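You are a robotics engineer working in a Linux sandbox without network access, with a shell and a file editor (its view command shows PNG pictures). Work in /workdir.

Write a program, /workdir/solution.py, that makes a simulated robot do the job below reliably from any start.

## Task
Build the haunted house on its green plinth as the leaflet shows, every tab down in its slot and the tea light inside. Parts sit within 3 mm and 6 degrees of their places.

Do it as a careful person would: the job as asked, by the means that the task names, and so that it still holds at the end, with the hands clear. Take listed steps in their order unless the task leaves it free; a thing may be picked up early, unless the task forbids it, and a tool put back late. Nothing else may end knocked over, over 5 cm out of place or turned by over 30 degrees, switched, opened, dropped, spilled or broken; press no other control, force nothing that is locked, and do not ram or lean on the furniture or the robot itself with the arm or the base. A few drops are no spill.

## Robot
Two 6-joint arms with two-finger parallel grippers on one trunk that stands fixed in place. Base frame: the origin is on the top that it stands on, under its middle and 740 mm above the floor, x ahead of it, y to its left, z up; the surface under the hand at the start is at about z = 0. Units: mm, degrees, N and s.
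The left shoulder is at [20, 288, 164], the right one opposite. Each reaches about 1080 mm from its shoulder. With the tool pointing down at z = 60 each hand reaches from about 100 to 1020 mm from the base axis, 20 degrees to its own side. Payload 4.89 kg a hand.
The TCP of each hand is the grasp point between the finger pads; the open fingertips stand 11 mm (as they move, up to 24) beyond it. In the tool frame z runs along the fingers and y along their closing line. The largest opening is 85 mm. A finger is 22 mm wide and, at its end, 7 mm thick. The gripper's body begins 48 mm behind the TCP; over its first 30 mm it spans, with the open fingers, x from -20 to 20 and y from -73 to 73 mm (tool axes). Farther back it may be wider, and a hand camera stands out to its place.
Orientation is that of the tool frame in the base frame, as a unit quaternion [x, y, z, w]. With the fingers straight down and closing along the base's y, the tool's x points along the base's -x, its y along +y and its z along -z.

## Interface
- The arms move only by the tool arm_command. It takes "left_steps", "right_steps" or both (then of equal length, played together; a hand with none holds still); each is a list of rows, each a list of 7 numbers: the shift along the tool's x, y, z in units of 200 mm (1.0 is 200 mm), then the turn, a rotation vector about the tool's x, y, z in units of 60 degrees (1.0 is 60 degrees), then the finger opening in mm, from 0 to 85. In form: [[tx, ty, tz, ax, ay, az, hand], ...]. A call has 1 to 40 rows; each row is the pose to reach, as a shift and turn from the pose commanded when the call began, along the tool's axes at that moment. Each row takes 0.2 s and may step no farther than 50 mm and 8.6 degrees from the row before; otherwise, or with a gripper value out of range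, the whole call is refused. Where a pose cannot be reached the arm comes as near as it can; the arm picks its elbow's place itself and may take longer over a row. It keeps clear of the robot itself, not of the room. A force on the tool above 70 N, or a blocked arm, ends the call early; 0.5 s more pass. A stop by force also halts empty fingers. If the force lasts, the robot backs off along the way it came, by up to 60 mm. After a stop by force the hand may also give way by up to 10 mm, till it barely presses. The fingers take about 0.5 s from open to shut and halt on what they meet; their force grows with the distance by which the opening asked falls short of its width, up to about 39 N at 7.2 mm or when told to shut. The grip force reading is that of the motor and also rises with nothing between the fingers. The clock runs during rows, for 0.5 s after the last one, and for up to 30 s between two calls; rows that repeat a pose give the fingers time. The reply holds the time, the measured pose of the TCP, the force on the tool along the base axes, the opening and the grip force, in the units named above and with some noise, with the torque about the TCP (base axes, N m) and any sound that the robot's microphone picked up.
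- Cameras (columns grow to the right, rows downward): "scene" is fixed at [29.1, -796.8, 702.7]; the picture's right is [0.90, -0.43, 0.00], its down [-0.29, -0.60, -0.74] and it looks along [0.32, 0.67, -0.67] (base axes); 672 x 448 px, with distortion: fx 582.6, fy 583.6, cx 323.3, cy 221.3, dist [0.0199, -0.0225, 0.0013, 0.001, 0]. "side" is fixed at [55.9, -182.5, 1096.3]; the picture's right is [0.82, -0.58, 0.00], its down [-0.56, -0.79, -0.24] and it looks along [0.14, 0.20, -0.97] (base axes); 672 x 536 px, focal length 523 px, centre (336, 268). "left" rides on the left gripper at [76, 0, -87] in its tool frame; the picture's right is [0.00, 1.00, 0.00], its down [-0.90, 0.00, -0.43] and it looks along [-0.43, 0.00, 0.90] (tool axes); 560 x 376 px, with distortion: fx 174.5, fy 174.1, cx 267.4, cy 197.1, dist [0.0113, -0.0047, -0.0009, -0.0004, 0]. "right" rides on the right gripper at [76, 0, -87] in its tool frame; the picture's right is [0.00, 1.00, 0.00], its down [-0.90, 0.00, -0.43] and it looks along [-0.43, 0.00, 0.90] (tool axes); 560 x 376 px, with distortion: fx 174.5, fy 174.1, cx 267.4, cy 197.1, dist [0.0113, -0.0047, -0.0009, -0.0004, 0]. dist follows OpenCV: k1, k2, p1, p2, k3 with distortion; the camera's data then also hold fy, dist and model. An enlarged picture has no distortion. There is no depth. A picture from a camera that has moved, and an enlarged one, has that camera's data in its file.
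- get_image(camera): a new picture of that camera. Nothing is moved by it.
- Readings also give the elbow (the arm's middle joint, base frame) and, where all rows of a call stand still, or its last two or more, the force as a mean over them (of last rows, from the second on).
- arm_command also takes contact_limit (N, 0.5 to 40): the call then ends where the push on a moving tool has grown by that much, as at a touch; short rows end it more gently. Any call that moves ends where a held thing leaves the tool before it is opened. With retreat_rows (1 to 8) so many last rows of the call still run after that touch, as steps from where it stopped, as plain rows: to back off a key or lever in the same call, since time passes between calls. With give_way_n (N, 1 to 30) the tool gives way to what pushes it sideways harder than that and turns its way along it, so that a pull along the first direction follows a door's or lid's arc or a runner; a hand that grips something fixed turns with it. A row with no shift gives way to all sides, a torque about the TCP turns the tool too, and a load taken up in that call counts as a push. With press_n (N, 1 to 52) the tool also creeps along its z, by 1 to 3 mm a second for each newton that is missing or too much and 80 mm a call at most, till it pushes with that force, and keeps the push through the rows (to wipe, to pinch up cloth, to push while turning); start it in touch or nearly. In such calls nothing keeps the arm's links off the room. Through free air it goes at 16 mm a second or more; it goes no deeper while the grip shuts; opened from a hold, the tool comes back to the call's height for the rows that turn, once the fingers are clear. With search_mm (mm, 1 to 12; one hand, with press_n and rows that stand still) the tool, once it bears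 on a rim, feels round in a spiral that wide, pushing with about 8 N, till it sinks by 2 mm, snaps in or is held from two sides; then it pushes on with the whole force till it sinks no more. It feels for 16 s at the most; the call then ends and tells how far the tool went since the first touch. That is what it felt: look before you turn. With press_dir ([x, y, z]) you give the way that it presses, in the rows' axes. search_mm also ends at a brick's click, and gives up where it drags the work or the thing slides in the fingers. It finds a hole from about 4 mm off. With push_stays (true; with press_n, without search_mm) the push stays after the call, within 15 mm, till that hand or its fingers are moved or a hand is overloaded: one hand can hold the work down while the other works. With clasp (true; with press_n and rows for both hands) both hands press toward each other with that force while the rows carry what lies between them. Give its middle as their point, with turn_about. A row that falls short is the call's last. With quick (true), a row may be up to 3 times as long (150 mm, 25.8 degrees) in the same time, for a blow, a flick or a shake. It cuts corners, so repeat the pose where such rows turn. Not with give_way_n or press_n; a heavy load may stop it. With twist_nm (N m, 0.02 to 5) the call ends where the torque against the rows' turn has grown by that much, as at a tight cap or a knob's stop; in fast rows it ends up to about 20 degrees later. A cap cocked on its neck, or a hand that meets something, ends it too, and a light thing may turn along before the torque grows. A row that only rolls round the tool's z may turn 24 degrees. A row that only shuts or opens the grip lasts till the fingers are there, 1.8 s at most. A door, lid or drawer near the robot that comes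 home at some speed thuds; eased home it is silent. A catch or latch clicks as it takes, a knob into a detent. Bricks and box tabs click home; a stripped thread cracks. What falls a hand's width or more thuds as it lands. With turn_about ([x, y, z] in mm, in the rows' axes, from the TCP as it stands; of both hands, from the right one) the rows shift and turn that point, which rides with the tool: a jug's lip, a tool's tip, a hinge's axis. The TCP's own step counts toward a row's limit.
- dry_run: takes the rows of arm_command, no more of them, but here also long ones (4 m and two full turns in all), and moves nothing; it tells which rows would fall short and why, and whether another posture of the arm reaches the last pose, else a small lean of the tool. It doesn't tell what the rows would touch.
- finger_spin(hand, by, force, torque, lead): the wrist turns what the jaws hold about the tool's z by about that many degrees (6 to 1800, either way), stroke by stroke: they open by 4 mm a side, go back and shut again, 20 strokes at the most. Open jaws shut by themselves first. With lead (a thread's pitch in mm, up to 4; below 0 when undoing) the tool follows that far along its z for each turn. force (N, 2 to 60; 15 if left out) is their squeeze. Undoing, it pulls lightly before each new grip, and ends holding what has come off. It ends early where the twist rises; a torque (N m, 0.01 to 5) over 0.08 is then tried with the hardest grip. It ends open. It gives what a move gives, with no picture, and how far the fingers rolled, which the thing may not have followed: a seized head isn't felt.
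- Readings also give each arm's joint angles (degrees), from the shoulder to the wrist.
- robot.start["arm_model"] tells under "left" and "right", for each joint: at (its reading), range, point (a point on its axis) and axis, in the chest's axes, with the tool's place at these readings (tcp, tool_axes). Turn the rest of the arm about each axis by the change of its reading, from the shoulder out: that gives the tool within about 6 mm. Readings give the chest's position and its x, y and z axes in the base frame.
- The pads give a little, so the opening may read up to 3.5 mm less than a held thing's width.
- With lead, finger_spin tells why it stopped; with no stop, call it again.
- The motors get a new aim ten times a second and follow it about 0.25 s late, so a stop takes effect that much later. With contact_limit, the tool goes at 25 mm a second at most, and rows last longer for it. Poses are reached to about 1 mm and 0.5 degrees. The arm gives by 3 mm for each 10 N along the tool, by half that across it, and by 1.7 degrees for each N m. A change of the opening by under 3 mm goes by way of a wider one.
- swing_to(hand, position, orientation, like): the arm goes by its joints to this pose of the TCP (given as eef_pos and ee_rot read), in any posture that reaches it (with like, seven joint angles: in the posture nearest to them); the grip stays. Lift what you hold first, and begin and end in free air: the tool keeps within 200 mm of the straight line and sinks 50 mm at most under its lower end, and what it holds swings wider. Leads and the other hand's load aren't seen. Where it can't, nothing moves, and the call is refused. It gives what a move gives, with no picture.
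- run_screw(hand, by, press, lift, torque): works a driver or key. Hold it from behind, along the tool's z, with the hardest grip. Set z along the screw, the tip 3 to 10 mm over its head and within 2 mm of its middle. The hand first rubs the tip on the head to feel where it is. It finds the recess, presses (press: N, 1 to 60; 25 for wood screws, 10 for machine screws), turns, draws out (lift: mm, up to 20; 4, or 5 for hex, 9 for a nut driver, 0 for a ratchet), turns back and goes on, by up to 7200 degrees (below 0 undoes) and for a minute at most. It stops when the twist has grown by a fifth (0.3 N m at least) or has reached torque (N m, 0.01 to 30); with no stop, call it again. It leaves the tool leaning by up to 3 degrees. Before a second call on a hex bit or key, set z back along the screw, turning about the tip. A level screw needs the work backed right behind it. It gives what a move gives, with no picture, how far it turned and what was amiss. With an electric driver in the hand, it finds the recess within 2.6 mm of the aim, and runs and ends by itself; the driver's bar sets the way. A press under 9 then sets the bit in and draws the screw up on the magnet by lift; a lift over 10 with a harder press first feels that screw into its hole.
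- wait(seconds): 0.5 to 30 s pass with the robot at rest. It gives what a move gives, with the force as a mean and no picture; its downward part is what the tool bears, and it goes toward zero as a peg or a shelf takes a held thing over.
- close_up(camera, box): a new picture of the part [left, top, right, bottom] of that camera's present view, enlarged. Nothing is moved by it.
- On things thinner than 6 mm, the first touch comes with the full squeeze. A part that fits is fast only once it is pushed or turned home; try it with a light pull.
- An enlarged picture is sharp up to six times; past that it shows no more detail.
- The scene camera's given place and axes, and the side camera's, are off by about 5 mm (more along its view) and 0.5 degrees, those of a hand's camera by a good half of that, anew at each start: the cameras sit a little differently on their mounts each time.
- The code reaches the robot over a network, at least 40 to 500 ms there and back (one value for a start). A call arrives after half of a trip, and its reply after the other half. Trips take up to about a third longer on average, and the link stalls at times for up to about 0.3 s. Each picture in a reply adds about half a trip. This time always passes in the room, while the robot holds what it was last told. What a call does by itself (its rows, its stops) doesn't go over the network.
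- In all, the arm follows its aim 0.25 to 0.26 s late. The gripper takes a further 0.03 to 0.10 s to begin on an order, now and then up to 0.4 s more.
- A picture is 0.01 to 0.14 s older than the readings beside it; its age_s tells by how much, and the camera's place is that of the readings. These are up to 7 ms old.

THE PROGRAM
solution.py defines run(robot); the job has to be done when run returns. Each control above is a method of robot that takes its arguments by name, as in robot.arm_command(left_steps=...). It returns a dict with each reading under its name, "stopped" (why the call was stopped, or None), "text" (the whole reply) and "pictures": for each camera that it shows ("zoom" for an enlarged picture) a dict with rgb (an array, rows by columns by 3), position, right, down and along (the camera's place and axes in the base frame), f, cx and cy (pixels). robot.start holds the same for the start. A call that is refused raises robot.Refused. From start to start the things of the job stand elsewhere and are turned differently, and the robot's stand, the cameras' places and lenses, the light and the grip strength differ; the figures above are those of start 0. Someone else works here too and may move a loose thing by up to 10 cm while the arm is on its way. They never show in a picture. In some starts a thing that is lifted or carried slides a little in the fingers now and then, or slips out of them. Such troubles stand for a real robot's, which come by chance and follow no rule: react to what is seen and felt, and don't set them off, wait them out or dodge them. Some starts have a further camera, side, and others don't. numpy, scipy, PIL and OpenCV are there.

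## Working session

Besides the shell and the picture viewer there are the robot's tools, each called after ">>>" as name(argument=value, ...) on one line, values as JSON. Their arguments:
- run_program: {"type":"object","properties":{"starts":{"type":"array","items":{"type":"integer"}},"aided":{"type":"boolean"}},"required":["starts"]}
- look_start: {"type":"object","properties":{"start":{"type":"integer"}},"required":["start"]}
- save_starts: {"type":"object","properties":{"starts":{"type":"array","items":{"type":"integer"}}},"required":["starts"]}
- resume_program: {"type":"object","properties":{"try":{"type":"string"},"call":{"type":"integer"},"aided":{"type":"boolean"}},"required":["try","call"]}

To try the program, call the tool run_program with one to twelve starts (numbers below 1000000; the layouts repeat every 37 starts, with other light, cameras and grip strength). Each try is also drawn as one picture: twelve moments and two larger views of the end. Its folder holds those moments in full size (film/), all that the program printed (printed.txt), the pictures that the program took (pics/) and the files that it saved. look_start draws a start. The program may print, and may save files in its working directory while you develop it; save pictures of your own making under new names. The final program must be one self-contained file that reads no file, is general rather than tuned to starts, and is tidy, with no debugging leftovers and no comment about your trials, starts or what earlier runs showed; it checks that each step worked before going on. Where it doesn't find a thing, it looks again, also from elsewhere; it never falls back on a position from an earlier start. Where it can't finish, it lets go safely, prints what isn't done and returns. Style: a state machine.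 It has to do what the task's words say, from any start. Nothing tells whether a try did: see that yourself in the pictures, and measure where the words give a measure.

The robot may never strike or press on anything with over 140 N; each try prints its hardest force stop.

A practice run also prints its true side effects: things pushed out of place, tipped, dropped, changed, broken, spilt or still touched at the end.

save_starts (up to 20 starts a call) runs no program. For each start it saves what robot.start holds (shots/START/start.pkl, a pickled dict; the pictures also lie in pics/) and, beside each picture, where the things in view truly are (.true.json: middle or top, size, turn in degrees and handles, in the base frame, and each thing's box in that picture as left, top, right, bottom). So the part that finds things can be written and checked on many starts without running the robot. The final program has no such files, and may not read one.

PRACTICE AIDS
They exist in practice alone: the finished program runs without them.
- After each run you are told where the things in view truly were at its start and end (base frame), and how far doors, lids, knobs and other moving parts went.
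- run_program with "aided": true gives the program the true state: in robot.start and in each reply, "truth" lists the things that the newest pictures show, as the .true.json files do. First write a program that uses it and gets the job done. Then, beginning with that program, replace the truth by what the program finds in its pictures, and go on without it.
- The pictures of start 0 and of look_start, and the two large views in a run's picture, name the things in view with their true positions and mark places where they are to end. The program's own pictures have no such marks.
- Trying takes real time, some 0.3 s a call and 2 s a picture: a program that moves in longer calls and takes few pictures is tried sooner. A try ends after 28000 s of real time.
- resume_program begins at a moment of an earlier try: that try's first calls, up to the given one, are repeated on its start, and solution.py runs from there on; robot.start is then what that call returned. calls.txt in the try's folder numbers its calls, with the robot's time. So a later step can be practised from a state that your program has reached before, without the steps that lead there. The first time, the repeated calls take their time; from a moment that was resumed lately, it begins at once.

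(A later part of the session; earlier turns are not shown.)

```bash
cd /workdir && cat src/p3_vision.py src/p4_model.py
```

```text
# ----------------------------------------------------------------------------------------------------------------------
# Vision
# ----------------------------------------------------------------------------------------------------------------------

CELL = 4.0
TABLE_X, TABLE_Y = np.arange(40, 580, CELL), np.arange(-680, 680, CELL)


def step_up(value, at, width):
    return 0.5 + 0.5 * np.tanh((value - at) / width)


def sample(image, pixels):
    pixels = pixels.astype(np.float32)
    return cv2.remap(image, pixels[..., 0], pixels[..., 1], cv2.INTER_LINEAR, borderMode=cv2.BORDER_REPLICATE)


def behind(spheres, eye, points):
    """Which points are hidden from the eye by spheres, given as rows of centre and radius."""
    rays, centres = points - eye, spheres[:, :3] - eye
    along = unit(rays) @ centres.T
    hidden = (along > 0) & (along < length(rays)[:, None])
    hidden &= dot(centres, centres) - along ** 2 < (spheres[:, 3] + 1) ** 2
    return hidden[:, length(centres) > 35].any(1)


@dataclass(eq=False)
class Camera:
    """What is known of a hand camera: its pose on the tool, and the colour in which it shows the table's wood."""
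    mount: np.ndarray
    wood: np.ndarray = field(default_factory=lambda: np.array([185.0, 140.0, 95.0]))


class Picture:
    """An enlarged picture, with the tool's pose and the robot's spheres at the time when it was taken."""

    def __init__(self, data, camera, tool, spheres):
        self.rgb = np.asarray(data["rgb"], np.float32)
        self.focal, self.centre = data["f"], np.array([data["cx"], data["cy"]]) - 0.5
        self.size = np.array(self.rgb.shape[1::-1])
        self.camera, self.tool, self.spheres = camera, tool, spheres
        self._layers = {}

    @property
    def pose(self):
        return self.tool @ self.camera.mount

    def project(self, points, pose=None):
        local = apply(inverse(self.pose if pose is None else pose), points)
        return self.centre + self.focal * local[..., :2] / np.maximum(local[..., 2:], 1.0)

    def shows(self, points, border=3):
        """Which points lie within the picture and not behind the robot."""
        pixels = self.project(points)
        shown = ((pixels > border) & (pixels < self.size - 1 - border)).all(-1)
        shown[shown] = ~behind(self.spheres, self.pose[:3, 3], points[shown])
        return shown

    def likeness(self, colour):
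        """How well each pixel fits a colour, from 0 to 1."""
        balanced = cv2.GaussianBlur(self.rgb, (0, 0), 0.7) * (np.array([185, 140, 95]) / self.camera.wood)
        r, g, b = np.log(balanced + 6).transpose(2, 0, 1)
        neutral = step_up(b - r, -0.42, 0.08) * step_up(g - b, -0.2, 0.06) * step_up(r - g, -0.1, 0.05)
        return {"green": lambda: step_up(g - np.maximum(r, b), 0.1, 0.06),
                "purple": lambda: step_up(b - g, 0.22, 0.08) * step_up(r - g, 0.05, 0.06),
                "orange": lambda: step_up(r - g, 0.55, 0.07) * step_up(g - b, 0.2, 0.1),
                "dark": lambda: np.maximum(step_up(-np.maximum(r, b), -3.75, 0.15), neutral * step_up(-g, -4.65, 0.12)),
                "grey": lambda: neutral * step_up(g, 3.9, 0.15),
                "white": lambda: neutral * step_up(g, 4.5, 0.15),
                None: lambda: np.ones_like(g)}[colour]()

    def layer(self, colour, blur):
        """Three channels of tone and one of likeness to a colour, blurred."""
        key = colour, round(blur, 1)
        if key not in self._layers:
            if blur:
                self._layers[key] = cv2.GaussianBlur(self.layer(colour, 0), (0, 0), blur)
            else:
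                self._layers[key] = np.dstack([np.sqrt(self.rgb / 255), self.likeness(colour)]).astype(np.float32)
        return self._layers[key]


class Sight:
    """The edges of a body that a picture shows, and how they move in it when the body moves in its own frame."""

    def __init__(self, picture, body, others):
        self.picture, eye, axes = picture, picture.pose[:3, 3], body.pose[:3, :3]
        points = body.points
        tangents, first, second = (body.shape.edges[:, k] @ axes.T for k in (1, 2, 3))
        faces = np.c_[dot(first, eye - points), dot(second, eye - points)] > 0
        seen = faces.any(1) & picture.shows(points) & (np.abs(dot(tangents, unit(eye - points))) < 0.995)
        seen &= ~faces.all(1) | (dot(first, second) < 0.9)
        for other in [body, *others]:
            if seen.any() and segment_distance(other.centre, eye, body.centre) < other.shape.radius + body.shape.radius:
                seen[seen] = ~other.hides(eye, points[seen])
        self.local, self.colours = body.shape.points[seen], body.shape.colours[seen]
        self.outline = ~faces[seen].all(1)
        self.scale = picture.focal / max(apply(inverse(picture.pose), body.centre)[2], 30.0)
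        points = points[seen]
        self.pixels = picture.project(points)

        def motion(direction):
            return (picture.project(points + 0.01 * direction) - self.pixels) / 0.01

        self.tangents = unit(motion(tangents[seen]))
        normals = self.tangents[:, ::-1] * (1, -1)
        outward = motion(second[seen] + first[seen] * self.outline[:, None])
        self.normals = normals * np.where(dot(normals, outward) < 0, -1, 1)[:, None]
        turns = [np.radians(np.cross(axis, points - body.pose[:3, 3])) for axis in axes.T]
        self.jacobian = np.stack([motion(direction) for direction in [*axes.T, *turns]])

    def _read(self, pixels, blur):
        """The layers at pixels whose last but one axis runs over the edge points."""
        values = np.zeros(pixels.shape[:-1] + (4,), np.float32)
        for colour in set(self.colours):
            chosen = self.colours == colour
            values[:, chosen] = sample(self.picture.layer(colour, blur), pixels[:, chosen])
        return values

    def agreement(self, moves, blur_mm):
        """For each small move of the body, how much contrast and right colour its edges would lie on."""
        blur = 2 ** (round(2 * np.log2(np.clip(blur_mm * self.scale, 0.7, 16))) / 2)
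        pixels = self.pixels + np.tensordot(moves, self.jacobian, 1)
        inner, outer = (self._read(pixels + side * (blur + 0.5) * self.normals, blur) for side in (-1, 1))
        contrast = np.tanh(length((inner - outer)[..., :3]) / 0.15)
        return (contrast * (0.3 + 0.7 * inner[..., 3]) + self.outline * (inner - outer)[..., 3]).sum(1)

    def measure(self, reach_mm):
        """For each edge point, how far along its normal the picture's edge lies (pixels), and how sure that is."""
        reach = max(reach_mm * self.scale, 1.5)
        steps = np.arange(-reach - 4, reach + 4, 0.25)
        lines = self.pixels + steps[:, None, None] * self.normals
        profiles = np.mean([self._read(lines + aside * self.tangents, 0) for aside in (-1.5, 0, 1.5)], 0)
        slope = length(gaussian_filter1d(profiles[..., :3], 3.0, axis=0, order=1)) * 4
        peaks = (slope > np.roll(slope, 1, 0)) & (slope >= np.roll(slope, -1, 0)) & (np.abs(steps) < reach)[:, None]
        strength = peaks * np.tanh(slope / 0.06) * (0.4 + 0.6 * np.roll(profiles[..., 3], 10, 0))
        best = np.clip((strength * np.exp(-(steps[:, None] / reach) ** 2)).argmax(0), 1, len(steps) - 2)
        index = np.arange(len(best))
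        before, peak, after = (slope[best + k, index] for k in (-1, 0, 1))
        offsets = steps[best] + 0.125 * np.clip((before - after) / (before - 2 * peak + after - 1e-9), -1, 1)
        return offsets, strength[best, index]


@dataclass
class Match:
    """A fitted pose. Support is the share of its visible outline that the pictures confirm, count the number of
    points on that outline, and sharpness how exactly all its visible edges lie on those of the pictures."""
    pose: np.ndarray
    support: float = 0.0
    count: int = 0
    sharpness: float = 0.0

    def __bool__(self):
        return bool(self.support > 0.55 and self.count >= 12)


def sights_of(shape, pose, pictures, others):
    sights = [Sight(picture, Body(shape, pose), others) for picture in pictures]
    return [sight for sight in sights if len(sight.pixels) > 3]


def judge(shape, pose, pictures, others=()):
    """How well the pictures agree with a shape at a pose."""
    found, exact = [[0.0]], [[0.0]]
    for sight in sights_of(shape, pose, pictures, others):
        offsets, strengths = sight.measure(0.8)
        found.append(np.minimum(2 * strengths, 1)[sight.outline])
        exact.append(np.minimum(2 * strengths, 1) * np.exp(-offsets ** 2 / (0.5 + (0.35 * sight.scale) ** 2)))
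    found = np.concatenate(found)
    return Match(pose, found.mean(), len(found) - 1, np.concatenate(exact).mean())


def roam(shape, guess, pictures, spread, others, random):
    """A rough fit, by drawing poses ever closer round the best ones so far, in ever sharper pictures."""
    pose, doubt = guess, np.diag(spread ** 2)
    blur = max(spread[:3].max(), np.radians(spread[3:].max()) * shape.radius / 2) / 2
    while blur > 0.3 and (sights := sights_of(shape, pose, pictures, others)):
        count = sum(len(sight.pixels) for sight in sights)
        moved, mean = untwist(inverse(guess) @ pose), np.zeros(6)
        for _ in range(4):
            moves = random.multivariate_normal(mean, doubt, 300)
            score = sum(sight.agreement(moves, blur) for sight in sights) / count
            best = moves[np.argsort(0.004 * (((moves + moved) / spread) ** 2).sum(1) - score)[:30]]
            mean, doubt = best.mean(0), 0.25 * doubt + 0.75 * np.cov(best.T)
        pose, blur, doubt = pose @ twist(mean), blur / 2, 2 * doubt + np.diag((spread / 12) ** 2)
    return pose


def polish(shape, guess, pose, pictures, spread, others):
    """Takes a nearly right pose to where its edges lie best on those of the pictures."""
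    for reach in (1.5, 1.0, 0.7):
        sights = sights_of(shape, pose, pictures, others)
        if not sights:
            break
        rows = np.concatenate([dot(sight.jacobian, sight.normals).T for sight in sights])
        offsets, weights = np.concatenate([sight.measure(reach) for sight in sights], 1)
        moved, move = untwist(inverse(guess) @ pose), np.zeros(6)
        for width in (3.0, 1.5, 0.7, 0.5, 0.5):
            weighted = rows.T * weights ** 2 / (1 + ((offsets - rows @ move) / width) ** 2)
            move = np.linalg.solve(weighted @ rows + np.diag(spread ** -2.0), weighted @ offsets - moved / spread ** 2)
        pose = pose @ twist(move)
    return judge(shape, pose, pictures, others)


def fit(shape, guess, pictures, spread, others=(), reaches=(0.35, 0.7, 1.0, 1.0)):
    """Fits a shape's edges to pictures. Spread is the guess's doubt along and about the shape's own axes."""
    spread, random = np.maximum(spread, 1e-3), np.random.default_rng(0)
    rough = [guess, *(roam(shape, guess, pictures, reach * spread, others, random) for reach in reaches)]
    matches = [polish(shape, guess, pose, pictures, spread, others) for pose in rough]
    return max(matches, key=lambda m: m.sharpness - 0.003 * ((untwist(inverse(guess) @ m.pose) / spread) ** 2).sum())


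def calibrate(plinth, pictures):
    """Corrects the plinth's pose and the mounts of the cameras that took the pictures, from all of them together."""
    cameras = list(dict.fromkeys(picture.camera for picture in pictures))
    spread = np.r_[8, 8, 4, 0.3, 0.3, 3, np.tile([3, 3, 3, 0.4, 0.4, 0.4], len(cameras))]
    seen = []
    for picture in pictures:
        match = fit(PLINTH, plinth.pose, [picture], np.array([6, 6, 5, 0.5, 0.5, 2]))
        if match:
            sight = Sight(picture, Body(PLINTH, match.pose), ())
            offsets, weights = sight.measure(0.8)
            weights /= (1 + (offsets / 0.5) ** 2) * np.sqrt(len(weights) / 20)
            seen.append((sight, sight.pixels + offsets[:, None] * sight.normals, weights))
    if any(sum(sight.picture.camera is camera for sight, _, _ in seen) < 3 for camera in cameras):
        return False

    def unpack(values):
        mounts = {camera: CAMERA_MOUNT @ twist(six) for camera, six in zip(cameras, values[6:].reshape(-1, 6))}
        return plinth.pose @ twist(values[:6]), mounts

    def residuals(values):
        pose, mounts = unpack(values)
        errors = [values / spread]
        for sight, pixels, weights in seen:
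            picture = sight.picture
            projected = picture.project(apply(pose, sight.local), picture.tool @ mounts[picture.camera])
            errors.append(weights * dot(projected - pixels, sight.normals))
        return np.concatenate(errors)

    plinth.pose, mounts = unpack(least_squares(residuals, 0 * spread, x_scale=spread).x)
    for camera in cameras:
        camera.mount = mounts[camera]
    return True


class ColourMap:
    """How much of each colour a set of pictures shows at each place over the table, level by level."""

    def __init__(self, pictures):
        self.pictures, self._levels, self._views = pictures, {}, {}

    def _view(self, level):
        if level not in self._views:
            grid = np.stack(np.meshgrid(TABLE_X, TABLE_Y, [6.0 * level + 3], indexing="ij"), -1)[:, :, 0]
            self._views[level] = [(picture.project(grid).astype(np.float32),
                                   np.kron(picture.shows(grid[::2, ::2]), np.ones((2, 2), bool))[:len(grid)])
                                  for picture in self.pictures]
        return self._views[level]

    def level(self, colour, level):
        if (colour, level) not in self._levels:
            total, count = 0.0, 0.2
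            for picture, (pixels, shown) in zip(self.pictures, self._view(level)):
                total, count = total + shown * sample(picture.layer(colour, 1.5), pixels)[..., 3], count + shown
            self._levels[colour, level] = np.pad(total / count, 60).astype(np.float32)
        return self._levels[colour, level]

    def search(self, shape, rest, count=4, allowed=1.0):
        """The best places for a shape that lies as at the pose rest, but shifted and turned about the upright."""
        random, probes = np.random.default_rng(0), []
        coloured = [prism for prism in shape.prisms if prism.colour]
        for prism in coloured:
            inside = apply(prism.frame, random.uniform(prism.low, prism.high, (600, 3)))
            inside = apply(rest, inside[shape.distance(inside) < 0])
            around = apply(prism.frame, random.uniform(prism.low - 16, prism.high + 16, (600, 3)))
            around = apply(rest, around[(shape.distance(around) > 7) & (shape.distance(around) < 16)])
            for points, sign in ((inside, 1), (around, -1)):
                points = points[points[:, 2] > 0][:120 // len(coloured) + 20]
                probes += [(prism.colour, point, sign / len(points) / len(coloured)) for point in points]
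        yaws = np.arange(0, 360, np.clip(np.degrees(7 / shape.radius), 3, 20))
        scores = np.zeros((len(yaws), len(TABLE_X), len(TABLE_Y)), np.float32)
        for score, yaw in zip(scores, yaws):
            cells = np.rint(apply(turn(z=yaw), [point for _, point, _ in probes]) / CELL).astype(int) + 60
            for (colour, point, weight), (i, j, _) in zip(probes, cells):
                score += weight * self.level(colour, int(point[2] // 6))[i:i + len(TABLE_X), j:j + len(TABLE_Y)]
        scores *= allowed
        places = []
        for _ in range(count):
            k, i, j = np.unravel_index(scores.argmax(), scores.shape)
            places.append((float(scores[k, i, j]), shift(TABLE_X[i], TABLE_Y[j]) @ turn(z=yaws[k]) @ rest))
            alike = np.abs((yaws - yaws[k] + 180) % 360 - 180) < (25 if shape.radius > 30 else 181)
            scores[alike, max(i - 6, 0):i + 7, max(j - 6, 0):j + 7] = -1
        return places


# ----------------------------------------------------------------------------------------------------------------------
# The robot's own shape and kinematics
# ----------------------------------------------------------------------------------------------------------------------

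UP = np.array([0.0, 0.0, 1.0])
DOWN = turn(y=180)  # the tool with its fingers straight down, closing along y
CAMERA_MOUNT = shift(76, 0, -87) @ turn(y=-25.48) @ turn(z=90)
UPPER_ARM, FOREARM, WRIST_LINK, WRIST_TO_TCP = 425.0, 392.0, 100.0, 242.0
SHOULDER_OFFSET, FOREARM_OFFSET, WRIST_OFFSET = 138.0, 7.0, 134.0
POLE = [(np.array([0.0, 0.0, 0.0]), np.array([0.0, 0.0, 90.0]), 55.0),
        (np.array([0.0, 0.0, 100.0]), np.array([-230.0, 0.0, 900.0]), 35.0)]


def fingertip(opening):
    """How far the fingertips stand beyond the TCP."""
    return np.sqrt(57.5 ** 2 - (opening / 2 - 5.7) ** 2) - 33.0


def gripper_spheres(opening):
    """Rows of centre and radius, in the tool frame, that cover fingers, gripper, camera and the last link."""
    tip, inner = fingertip(opening), opening / 2
    knuckle, coupler = np.array([inner + 24, tip - 53]), np.array([55 + 0.11 * opening, -68 - 0.26 * opening])
    finger = [(x, inner + 3.6, tip - 3.6, 3.6) for x in (-7.5, 0, 7.5)]
    finger += [(x, inner + 6.5, tip - back, 6.8) for x in (-4.5, 4.5) for back in (11, 22, 33)]
    finger += [(x, inner + 8, tip - 47, 9) for x in (-10, 10)]
    finger += [(x, *(knuckle + t * (coupler - knuckle)), 10) for x in (-7, 7) for t in np.linspace(0, 1, 4)]
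    finger += [(0, 22, -80, 22), (-44, 6, -96, 16), (-44, 6, -114, 16)]
    trunk = [(0, 0, -64, 20), (80, 0, -100, 21), (55, 0, -117, 11)]
    trunk += [(0, 0, -back, 40) for back in (122, 150, 180, 210, 242, 268)]
    return np.array(finger + [(x, -y, z, r) for x, y, z, r in finger] + trunk, float)


def tool_pose(position, yaw=0.0, lean=(0.0, 0.0)):
    """The tool pointing down, turned by yaw and then leant by a level rotation vector."""
    return shift(*position) @ turn(*lean) @ turn(z=yaw) @ DOWN


def yaw_and_lean(pose):
    back = -pose[:3, 2]
    lean = unit(np.cross(UP, back)) * np.degrees(np.arccos(np.clip(back[2], -1, 1)))
    return yaw_of(turn(*-lean) @ pose @ DOWN), lean[:2]


def line(start, end, step=25.0, extra_turn=0.0):
    """Poses on the straight way from start to end, the end included; the yaw goes the short way plus extra_turn."""
    (yaw0, lean0), (yaw1, lean1) = yaw_and_lean(start), yaw_and_lean(end)
    change = (yaw1 - yaw0 + 180) % 360 - 180 + extra_turn
    count = int(max(length(end[:3, 3] - start[:3, 3]) / step, (abs(change) + length(lean1 - lean0)) * 6 / step)) + 1
    t = np.arange(1, count + 1)[:, None] / count
    leans = Rotation.from_rotvec(np.c_[lean0 + t * (lean1 - lean0), 0 * t], degrees=True)
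    poses = np.tile(np.eye(4), (count, 1, 1))
    poses[:, :3, :3] = (leans * Rotation.from_rotvec(UP * (yaw0 + t * change), degrees=True)).as_matrix() @ DOWN[:3, :3]
    poses[:, :3, 3] = start[:3, 3] + t * (end[:3, 3] - start[:3, 3])
    return poses


class Posture:
    """Where an arm's links are for each of a series of tool poses, elbow up. Side is 1 on the left, -1 on the right."""

    def __init__(self, side, poses, opening):
        self.poses = poses = np.reshape(poses, (-1, 4, 4))
        base = np.array([60.0, 420.0 * side, 164.0])
        along = poses[:, :3, 2]
        wrist = poses[:, :3, 3] - WRIST_TO_TCP * along
        reach = np.maximum(length((wrist - base)[:, :2]), WRIST_OFFSET)
        heading = np.arctan2(wrist[:, 1] - base[1], wrist[:, 0] - base[0]) + side * np.arcsin(WRIST_OFFSET / reach)
        ahead = np.stack([np.cos(heading), np.sin(heading), 0 * heading], -1)
        left = np.cross(UP, ahead)
        inward, link = -side * left, unit(np.cross(along, left))
        first_wrist = wrist - WRIST_LINK * link
        out, up = dot(first_wrist - base, ahead), first_wrist[:, 2] - base[2]
        span = np.hypot(out, up)
        rise = np.arctan2(up, out) + np.arccos(np.clip(
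            (UPPER_ARM ** 2 + span ** 2 - FOREARM ** 2) / (2 * UPPER_ARM * span), -1, 1))
        elbow = base + UPPER_ARM * (np.cos(rise)[:, None] * ahead + np.sin(rise)[:, None] * UP)
        bend = np.degrees(np.arccos(np.clip(
            (span ** 2 - UPPER_ARM ** 2 - FOREARM ** 2) / (2 * UPPER_ARM * FOREARM), -1, 1)))
        forearm_end = first_wrist - (WRIST_OFFSET - FOREARM_OFFSET) * inward
        forearm = unit(forearm_end - elbow - FOREARM_OFFSET * inward)
        pitch = (np.degrees(np.arctan2(dot(np.cross(link, forearm), left), dot(link, forearm))) + 180) % 360 - 90
        swing = np.degrees(np.arccos(np.clip(dot(along, inward), -1, 1)))
        self.roll = np.degrees(np.arctan2(dot(poses[:, :3, 1], link), -dot(poses[:, :3, 0], link)))
        self.joint_room = np.min([
            reach - WRIST_OFFSET - 15, 125 - np.abs(np.degrees(heading)), 165 - np.degrees(rise), bend - 15, 158 - bend,
            pitch + 55, 260 - pitch, swing - 20, 160 - swing, 170 - np.abs(self.roll)], 0)

        base = np.broadcast_to(base, wrist.shape)
        shoulder = base + SHOULDER_OFFSET * inward
        self.trunk = [(base - 164 * UP, base + 20 * UP, 60.0), (base, shoulder + 10 * inward, 63.0),
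                      (shoulder, elbow + SHOULDER_OFFSET * inward, 52.0)]
        self.limbs = [(elbow + (SHOULDER_OFFSET + 10) * inward, elbow + FOREARM_OFFSET * inward, 60.0),
                      (elbow + FOREARM_OFFSET * inward, forearm_end, 42.0),
                      (forearm_end - 15 * inward, first_wrist, 42.0), (first_wrist - 20 * link, wrist, 42.0)]
        spheres = gripper_spheres(opening)
        self.hand = np.einsum("nij,sj->nsi", poses[:, :3, :3], spheres[:, :3]) + poses[:, None, :3, 3]
        self.hand_radii = spheres[:, 3]
        links = self.trunk + self.limbs
        counts = [3, 4, 10, 4, 11, 5, 4]
        self.arm = np.concatenate([np.linspace(a, b, n, axis=1) for (a, b, _), n in zip(links, counts)], 1)
        self.arm_radii = np.repeat([radius for _, _, radius in links], counts)
        self.spheres = np.concatenate([self.hand, self.arm], 1)
        self.radii = np.r_[self.hand_radii, self.arm_radii]
        self.moving = np.r_[np.ones(len(spheres), bool), np.arange(sum(counts)) >= counts[0]]
        self.balls = np.c_[self.spheres[0], self.radii]

    @staticmethod
    def _gap(centres, radii, capsules):
        gaps = [segment_distance(centres, a[..., None, :], b[..., None, :]) - radii - r for a, b, r in capsules]
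        return np.min(gaps, (0, 2))

    def own_room(self):
        """For each pose, what is left of the joints' ranges and of the gaps to the arm's own links and the pole."""
        front = self.hand_radii < 30
        return np.min([3 * self.joint_room,
                       self._gap(self.hand, self.hand_radii, self.trunk) - 22,
                       self._gap(self.hand[:, front], self.hand_radii[front], self.limbs[:2]) - 22,
                       self._gap(self.spheres, self.radii, POLE) - 15], 0)

    def gap_to(self, other):
        """For each pose, the gap to another arm that stands in a single posture."""
        links = self._gap(self.spheres, self.radii, other.trunk + other.limbs)
        near = length(self.spheres - other.hand[0].mean(0)) < 400
        gaps = np.full(near.shape, 100.0)
        gaps[near] = (length(self.spheres[near][:, None] - other.hand[0]) - other.hand_radii).min(1)
        return np.minimum(links, (gaps - np.where(near, self.radii, 0)).min(1))
```

```bash
cd /workdir && cat src/p5_hand.py src/p6_scene.py src/p7_grasp.py
```

```text
# ----------------------------------------------------------------------------------------------------------------------
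# The hands
# ----------------------------------------------------------------------------------------------------------------------

class Setback(Exception):
    """A step did not go as planned."""


class Dropped(Setback):
    """The part has left the fingers."""


class Hand:
    """One arm with its gripper and camera. Its load is the held body, posed in the tool frame."""

    def __init__(self, robot, name, side):
        self.robot, self.name, self.side = robot, name, side
        self.camera, self.load, self.other = Camera(CAMERA_MOUNT), None, None
        view = robot.start["pictures"][name]
        self.view_focal, self.view_centre = view["f"], np.array([view["cx"], view["cy"]])
        self.view_size = np.array(np.shape(view["rgb"])[1::-1])
        self.read(robot.start)
        self.aim, self.grip = self.pose, min(self.opening, 85.0)

    def read(self, reply):
        self.pose = shift(*reply[self.name + "_eef_pos"])
        self.pose[:3, :3] = Rotation.from_quat(reply[self.name + "_ee_rot"]).as_matrix()
        self.opening = reply[self.name + "_opening"]
        self.force = np.array(reply[self.name + "_ft_force"])

    @property
    def posture(self):
        return self.posture_at(self.pose)

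    def posture_at(self, poses, opening=None):
        return Posture(self.side, poses, np.clip(self.opening if opening is None else opening, 0, 85))

    @property
    def held(self):
        """The load as a body of the scene."""
        return Body(self.load.shape, self.pose @ self.load.pose)

    def gap_to_other(self, posture):
        return posture.gap_to(self.other.posture)

    def rows(self, poses):
        moves = [untwist(inverse(self.aim) @ pose) for pose in poses]
        return [[*map(float, move[:3] / 200), *map(float, move[3:] / 60), float(self.grip)] for move in moves]

    def command(self, poses, **options):
        """One call of the arm; says whether it ran to its end."""
        reply = self.robot.arm_command(**{self.name + "_steps": self.rows(poses)}, **options)
        self.read(reply)
        self.other.read(reply)
        error = untwist(inverse(poses[-1]) @ self.pose)
        if reply["stopped"] or "press_n" in options or length(error[:3]) > 7 or length(error[3:]) > 2:
            self.aim = self.pose
        else:
            self.aim = poses[-1] @ twist(0.1 * error)
        if self.load and self.grip == 0 and (self.opening < 2.0 or "left the tool" in str(reply["stopped"])):
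            raise Dropped("it slipped out of the fingers")
        return not reply["stopped"] and ("press_n" in options or self.aim is not self.pose)

    def follow(self, poses, **options):
        """Goes through the poses, in as many calls as that takes; says whether it got to the last."""
        poses = list(poses)
        while poses:
            count = 1
            while count < min(len(poses), 38) and length(untwist(inverse(self.aim) @ poses[count])[3:]) < 100:
                count += 1
            rows, poses = poses[:count], poses[count:]
            if not self.command(rows + rows[-1:] * (not poses), **options):
                return False
        return True

    def move(self, target, step=25.0, **options):
        return self.follow(line(self.aim, target, step), **options)

    def settle(self, target, tolerance=0.8):
        """Closes in on a pose that is nearly reached."""
        for attempt in range(4):
            if length(self.pose[:3, 3] - target[:3, 3]) < tolerance:
                break
            self.move(shift(z=0.2 * (-1) ** attempt) @ target, 5.0)

        self.grip = opening
        self.command([self.aim] * 3)

    def press(self, direction, force, rows, **options):
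        """Creeps along a direction of the base frame until it pushes with the force."""
        along = [float(value) for value in self.aim[:3, :3].T @ direction]
        return self.command([self.aim] * rows, press_n=force, press_dir=along, **options)

    def photograph(self, points, margin=10.0):
        """An enlarged picture of the part of the view that holds these points."""
        local = apply(inverse(self.pose @ self.camera.mount), points)
        depth = np.maximum(local[:, 2:], 30.0)
        pixels = self.view_centre + self.view_focal * local[:, :2] / depth
        low = np.clip((pixels - margin * self.view_focal / depth).min(0), 0, self.view_size)
        high = np.clip((pixels + margin * self.view_focal / depth).max(0), 0, self.view_size)
        size = np.ceil(self.view_size * np.clip(((high - low) / self.view_size).max(), 1 / 6, 1))
        corner = np.clip((low + high - size) // 2, 0, self.view_size - size)
        reply = self.robot.close_up(camera=self.name, box=[int(v) for v in (*corner, *(corner + size))])
        spheres = np.concatenate([self.posture.balls, self.other.posture.balls])
        return Picture(reply["pictures"]["zoom"], self.camera, self.pose, spheres)


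# ----------------------------------------------------------------------------------------------------------------------
# The scene, and moving through it
# ----------------------------------------------------------------------------------------------------------------------

TRAVEL_HEIGHT = 310.0
ARM_GAP = 32.0
LEAFLET = Shape(Prism([(0, 0), (330, 0), (330, 265), (193, 265)], 640))
CUPBOARD = Shape(Prism(rectangle(400, 200, 200, 100), 1600))
CLOTHS = [Shape(*(Prism([(-100, 0), (100, 0), (50, 125), (-50, 125)], 130, colour, turn(z=yaw)) for yaw in (0, 90)))
          for colour in ("purple", "orange")]


class Scene:
    """Where things are known to be. A body without a pose is lost or in a hand."""

    def __init__(self):
        self.plinth = Body(PLINTH)
        self.holders = [Body(HOLDER) for _ in HOLDER_SEATS]
        self.waiting = [dict(seats) for seats in HOLDER_SEATS]
        self.parts = {kind: Body(kind.shape) for kind in STEPS}
        self.built = []
        self.leaflet = Body(LEAFLET, shift(440))
        self.cupboard = Body(CUPBOARD, shift(430, 0, 790))
        self.cloths = [Body(shape) for shape in CLOTHS]

    @property
    def table(self):
        return 0.0 if self.plinth.pose is None else self.plinth.pose[2, 3] - PLINTH_TOP

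    def kit(self, without=None):
        bodies = [self.plinth, *self.holders, *self.parts.values()]
        return [body for body in bodies if body.pose is not None and body is not without]

    def obstacles(self, without=None):
        return [*self.kit(without), self.leaflet, self.cupboard, *(c for c in self.cloths if c.pose is not None)]

    def seat(self, kind):
        return self.plinth.pose @ kind.seat

    def holder_of(self, kind):
        """The number of the holder in which a part still stands, or None."""
        return next((index for index, seats in enumerate(self.waiting) if kind in seats), None)

    def take_out(self, kind):
        for seats in self.waiting:
            seats.pop(kind, None)

    def loaded_holder(self, index):
        panels = [kind.shape.prisms[0].moved(seat) for kind, seat in self.waiting[index].items()]
        return Shape(*HOLDER.prisms, *panels)

    def put_holder(self, index, pose):
        self.holders[index].pose = pose
        for kind, seat in self.waiting[index].items():
            self.parts[kind].pose = pose @ seat

    def put_plinth(self, pose):
        for kind in self.built:
            self.parts[kind].pose = pose @ inverse(self.plinth.pose) @ self.parts[kind].pose
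        self.plinth.pose = pose
        self.leaflet.pose = shift(max(self.leaflet.pose[0, 3], self.plinth.points[:, 0].max() + 10))

    def gaps(self, centres, radii, without=None):
        """For each row of spheres, the least gap to the table and the things on it, up to 40 mm."""
        gaps = np.minimum(centres[..., 2] - radii - self.table, 40.0)
        for body in self.obstacles(without):
            near = length(centres - body.centre) - radii < body.shape.radius + 40
            if near.any():
                reach = np.broadcast_to(radii, near.shape)[near]
                gaps[near] = np.minimum(gaps[near], body.distance(centres[near]) - reach)
        return gaps.min(-1)

    def room(self, posture, without=None, load=None):
        """For each pose, the least room that arm and load have, less a margin that grows with the link's size."""
        room = np.minimum(self.gaps(posture.spheres[:, posture.moving], 1.15 * posture.radii[posture.moving], without),
                          posture.own_room() + 5)
        if load:
            points = load.points[::4]
            centres = np.einsum("nij,sj->nsi", posture.poses[:, :3, :3], points) + posture.poses[:, None, :3, 3]
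            room = np.minimum(room, self.gaps(centres, 2.0, without))
        return room


def routes(hand, start, target):
    """Ways through free air from one pose to another, the plainest first."""
    height = max(start[2, 3], target[2, 3], TRAVEL_HEIGHT)
    over = [at_height(start, height), at_height(target, height)]
    middle = (over[0][:3, 3] + over[1][:3, 3]) / 2
    homes = [tool_pose([max(middle[0], 370), middle[1], height]), tool_pose([400, 220 * hand.side, height + 30])]
    for stops in [[], over, *([over[0], home, over[1]] for home in homes)]:
        way = [start[None]]
        for stop in [*stops, target]:
            if np.abs(stop - way[-1][-1]).max() > 1e-6:
                legs = [line(way[-1][-1], stop, 40.0, extra) for extra in (0, 360, -360)]
                way.append(min(legs, key=lambda leg: np.abs(np.diff(
                    hand.posture_at(np.concatenate([way[-1][-1:], leg])).roll)).sum()))
        yield np.concatenate(way)


class Driver:
    """Takes the hands through the scene, clear of it and of each other."""

    def __init__(self, scene):
        self.scene = scene

    def route(self, hand, target, alone=False):
        """The plainest way to the target that has room; alone, the other arm has to stay as it stands."""
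        ranked = []
        for rank, way in enumerate(routes(hand, hand.aim, target)):
            posture = hand.posture_at(way)
            room = self.scene.room(posture, load=hand.load)
            distance = np.minimum(length(way[:, :3, 3] - way[0, :3, 3]), length(way[:, :3, 3] - way[-1, :3, 3]))
            wanted = np.minimum(np.minimum(room[0], room[-1]) + 0.2 * distance - 1, 15)
            apart = hand.gap_to_other(posture)
            blocked = apart.min() < min(ARM_GAP, apart[0])
            if room.min() > min(room[0], 1) - 1 and not (blocked and alone):
                ranked.append((max((wanted - room).max(), 0) + 3 * blocked + 0.1 * rank, rank, way))
                if ranked[-1][0] < 1:
                    break
        return min(ranked)[2] if ranked else None

    def parking(self, hand, swept):
        """Poses of a hand that keep its arm clear of the other arm's postures, the handiest first."""
        poses = [tool_pose([x, y * hand.side, z], yaw_and_lean(hand.aim)[0] * keep) for x, y, z, keep in
                 itertools.product((260, 340, 430), (230, 320, 420, 540, 700), (330, 440), (0, 1))]
        room = self.scene.room(hand.posture_at(np.array(poses)), load=hand.load)
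        ranked = []
        for pose in itertools.compress(poses, room > 8):
            gap = swept.gap_to(hand.posture_at(pose)).min()
            if gap > ARM_GAP - 8:
                ranked.append((length(untwist(inverse(hand.aim) @ pose)) - 12 * min(gap, 80), len(ranked), pose))
        return [pose for _, _, pose in sorted(ranked)]

    def make_way(self, hand, poses):
        """Moves the other arm if it stands where this hand's arm has to go."""
        swept = hand.posture_at(poses, max(hand.opening, hand.grip))
        if hand.gap_to_other(swept).min() > ARM_GAP + 8:
            return
        for pose in self.parking(hand.other, swept)[:12]:
            way = self.route(hand.other, pose, alone=True)
            if way is not None and hand.other.follow(way[1:]):
                return
        if hand.gap_to_other(swept).min() < ARM_GAP - 8:
            raise Setback("the other arm is in the way")

    def go(self, hand, target, then=()):
        """Takes a hand to a pose in free air, with the other arm also out of the way of the poses to follow."""
        way = self.route(hand, target)
        if way is None:
            raise Setback("there is no free way for the hand")
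        self.make_way(hand, np.array([*way, *then]))
        if not hand.follow(way[1:]):
            raise Setback("the hand was held up on its way")

    def face(self, hand, points, slants, distance, asides=(0, 50, -50), earlier=(), facing=None, without=None,
             beside=None):
        """Takes a hand's camera to a good view of the points: unlike the earlier pictures, and along facing.

        With beside, a series of poses of the other hand, the other arm is not moved and has room for these."""
        centre, poses, rays = (points.min(0) + points.max(0)) / 2, [], []
        for azimuth, slant, aside in itertools.product(range(0, 360, 20), slants, asides):
            rays.append(apply(turn(z=azimuth) @ turn(y=slant), UP))
            pose = turn(z=azimuth + 180) @ turn(y=-max(slant - 28, 0)) @ turn(z=aside) @ DOWN
            poses.append(shift(*(centre + distance * rays[-1] - apply(pose, CAMERA_MOUNT[:3, 3]))) @ pose)
        poses, rays = np.array(poses), np.array(rays)
        posture = hand.posture_at(poses)
        room = self.scene.room(posture, load=hand.load)
        apart = np.min([posture.gap_to(hand.other.posture_at(pose))
                        for pose in (hand.other.pose, *(() if beside is None else beside))], 0)
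        score = np.minimum(room, 25) / 50 + 0.4 * (apart > ARM_GAP + 8) - np.abs(posture.roll - hand.posture.roll) / 500
        score -= length(poses[:, :3, 3] - hand.pose[:3, 3]) / 800
        if facing is not None:
            score += 2 * np.abs(rays @ facing)
        if earlier:
            before = unit(np.array([picture.pose[:3, 3] for picture in earlier]) - centre)
            score += 2 * np.minimum(length(rays[:, None] - before).min(1), 0.9)
        usable = np.flatnonzero((room > 8) & (apart > (-np.inf if beside is None else ARM_GAP + 8)))
        usable = usable[np.argsort(-score[usable])][:60]
        points, others = points[::len(points) // 40 + 1], self.scene.obstacles(without)
        for k in usable:
            eye = centre + distance * rays[k]
            hidden = [other.hides(eye, points) for other in others
                      if segment_distance(other.centre, eye, centre) < other.shape.radius + 60]
            spheres = np.c_[posture.spheres[k], posture.radii][len(posture.hand_radii):]
            if beside is not None:
                spheres = np.concatenate([spheres, hand.other.posture.balls])
            score[k] -= 4 * np.any([behind(spheres, eye, points), *hidden], 0).mean()
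        for k in usable[np.argsort(-score[usable])][:10]:
            way = self.route(hand, poses[k], alone=beside is not None)
            try:
                if way is not None and beside is None:
                    self.make_way(hand, way)
            except Setback:
                continue
            if way is not None and hand.follow(way[1:]):
                return True
        return False


# ----------------------------------------------------------------------------------------------------------------------
# Choosing how to hold a part
# ----------------------------------------------------------------------------------------------------------------------

PAD = np.array([(x, 0.0, -back) for x in np.linspace(-10.5, 10.5, 15) for back in np.arange(0.5, 35, 1.5)])
MOST_LEAN = 62.0


@dataclass(eq=False)
class Grasp:
    """The tool's pose in a part's frame, the width held, the opening to come with and how deep the fingers go."""
    pose: np.ndarray
    width: float
    opening: float
    depth: float
    cost: float = 0.0


def grasp_at(kind, hold, tip):
    """The grasp whose fingertips end at a pose in the frame of a hold, if the pads bear and the gripper is clear."""
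    width = 2 * hold.half
    bearing = PAD[hold.outline_distance(apply(tip, PAD)) < 0]
    if len(bearing) < 7:
        return None
    pose, spheres = hold.frame @ tip @ shift(z=-fingertip(width)), gripper_spheres(width)
    if (kind.shape.distance(apply(pose, spheres[:, :3])) - spheres[:, 3] < np.where(spheres[:, 3] < 8, -0.8, 2)).any():
        return None
    points = apply(inverse(hold.frame @ tip), kind.shape.points)
    passed = points[(np.abs(points[:, 0]) < 13) & (points[:, 2] < 0.5)]
    widest = max(width, 2 * np.abs(passed[:, 1]).max(initial=0))
    if widest > 77:
        return None
    firmness = np.sqrt(bearing.var(0).sum()) / np.sqrt(PAD.var(0).sum())
    middle = apply(hold.frame @ tip, bearing.mean(0))
    cost = -2 * np.log(firmness) + length(middle[:2]) / 15 + abs(bearing[:, 0].mean()) / 8 + middle[2] / 300
    return Grasp(pose, width, min(widest + 18, 85), -passed[:, 2].min(initial=0), cost)


@functools.cache
def grasps_of(kind):
    grasps = []
    for hold in kind.holds:
        middle = (hold.low + hold.high) / 2
        for angle, aside in itertools.product(range(0, 360, 15), (-14, -7, 0, 7, 14)):
            axis = shift(*middle) @ turn(y=angle) @ shift(aside) @ DOWN
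            reach = np.arange(-90, 90, 0.5)
            across = apply(axis, np.stack(np.broadcast_arrays(np.linspace(-11, 11, 12)[:, None], 0, reach), -1))
            inside = reach[(hold.outline_distance(across) < 0).any(0)]
            for depth in (4.5, 6.5, 8.5, 11, 14, 19, 26, 34, 44, 56):
                if len(inside) and depth < np.ptp(inside) + 4:
                    grasps.append(grasp_at(kind, hold, axis @ shift(z=inside[0] + depth)))
    grasps = [grasp for grasp in grasps if grasp]
    return grasps + [Grasp(g.pose @ turn(z=180), g.width, g.opening, g.depth, g.cost) for g in grasps]


def lean_cost(tools):
    lean = np.degrees(np.arccos(np.clip(-tools[..., 2, 2], -1, 1)))
    return np.where(lean < MOST_LEAN, lean / 40, np.inf)


def ways_near(tool, grasp):
    """The poses through which a hand comes to a grasp or leaves it, empty or with the part."""
    backs = [tool @ shift(z=-back) for back in (12, 25, grasp.depth + 25)]
    return np.array([tool, *backs, *(shift(z=lift) @ tool for lift in (20, 45, 80, 130))])


@dataclass(eq=False)
class Plan:
    """Which hand takes a part and how; source is the part's pose, out of those that look the same."""
    hand: Hand
    grasp: Grasp
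    source: np.ndarray


class Planner:
    """Finds grasps that have room both where a part is and where it has to go."""

    def __init__(self, scene, driver, hands):
        self.scene, self.driver, self.hands = scene, driver, hands

    def best_variant(self, hand, kind, grasp, pose):
        """The cost of holding a part at a pose, and the variant of the pose that costs least."""
        variants = kind.variants(pose)
        tools = variants @ grasp.pose
        costs = lean_cost(tools)
        usable = np.isfinite(costs)
        if usable.any():
            ways = np.concatenate([ways_near(tool, grasp) for tool in tools[usable]])
            body = self.scene.parts[kind]
            room = self.scene.room(hand.posture_at(ways, grasp.opening), body).reshape(usable.sum(), -1).min(1)
            shut = hand.posture_at(tools[usable], grasp.width)
            room = np.minimum(room, self.scene.room(shut, body))
            costs[usable] += np.where(room > 1.5, np.maximum(8 - room, 0) ** 2 / 40 + np.abs(shut.roll) / 900, np.inf)
        return costs.min(), variants[costs.argmin()]

    def detour_cost(self, hand, poses, opening):
        """What it takes to have the other arm out of the way of these poses."""
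        swept = hand.posture_at(poses, opening)
        homes = [tool_pose([x, y * hand.other.side, 330]) for x, y in ((400, 300), (400, 540), (300, 700))]
        for cost, home in zip((0, 0.7, 1.2), homes):
            if swept.gap_to(hand.other.posture_at(home)).min() > ARM_GAP:
                return cost
        return 2.0 if self.driver.parking(hand.other, swept) else np.inf

    def plan(self, kind, failed=()):
        """The best way to take a part from where it is straight to its seat, or None."""
        source, seat, grasps = self.scene.parts[kind].pose, self.scene.seat(kind), grasps_of(kind)
        poses = np.array([grasp.pose for grasp in grasps])
        least = np.array([grasp.cost for grasp in grasps])
        for end in (source, seat):
            least += lean_cost(kind.variants(end)[:, None] @ poses).min(0)
        best, best_cost = None, np.inf
        for k in np.argsort(least):
            if least[k] >= best_cost - 0.3:
                break
            for hand in self.hands:
                grasp = grasps[k]
                cost, start = self.best_variant(hand, kind, grasp, source)
                cost += grasp.cost + sum(2.0 for old in failed if old.hand is hand and length(
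                    untwist(inverse(old.source @ old.grasp.pose) @ start @ grasp.pose)) < 30)
                cost += 0.3 * (hand.side * source[1, 3] < 0)
                if cost < best_cost:
                    more, end = self.best_variant(hand, kind, grasp, seat)
                    cost += more
                if cost < best_cost:
                    ways = np.concatenate([ways_near(pose @ grasp.pose, grasp) for pose in (start, end)])
                    cost += self.detour_cost(hand, ways, grasp.opening)
                if cost < best_cost:
                    best, best_cost = Plan(hand, grasp, start), cost
        return best
```

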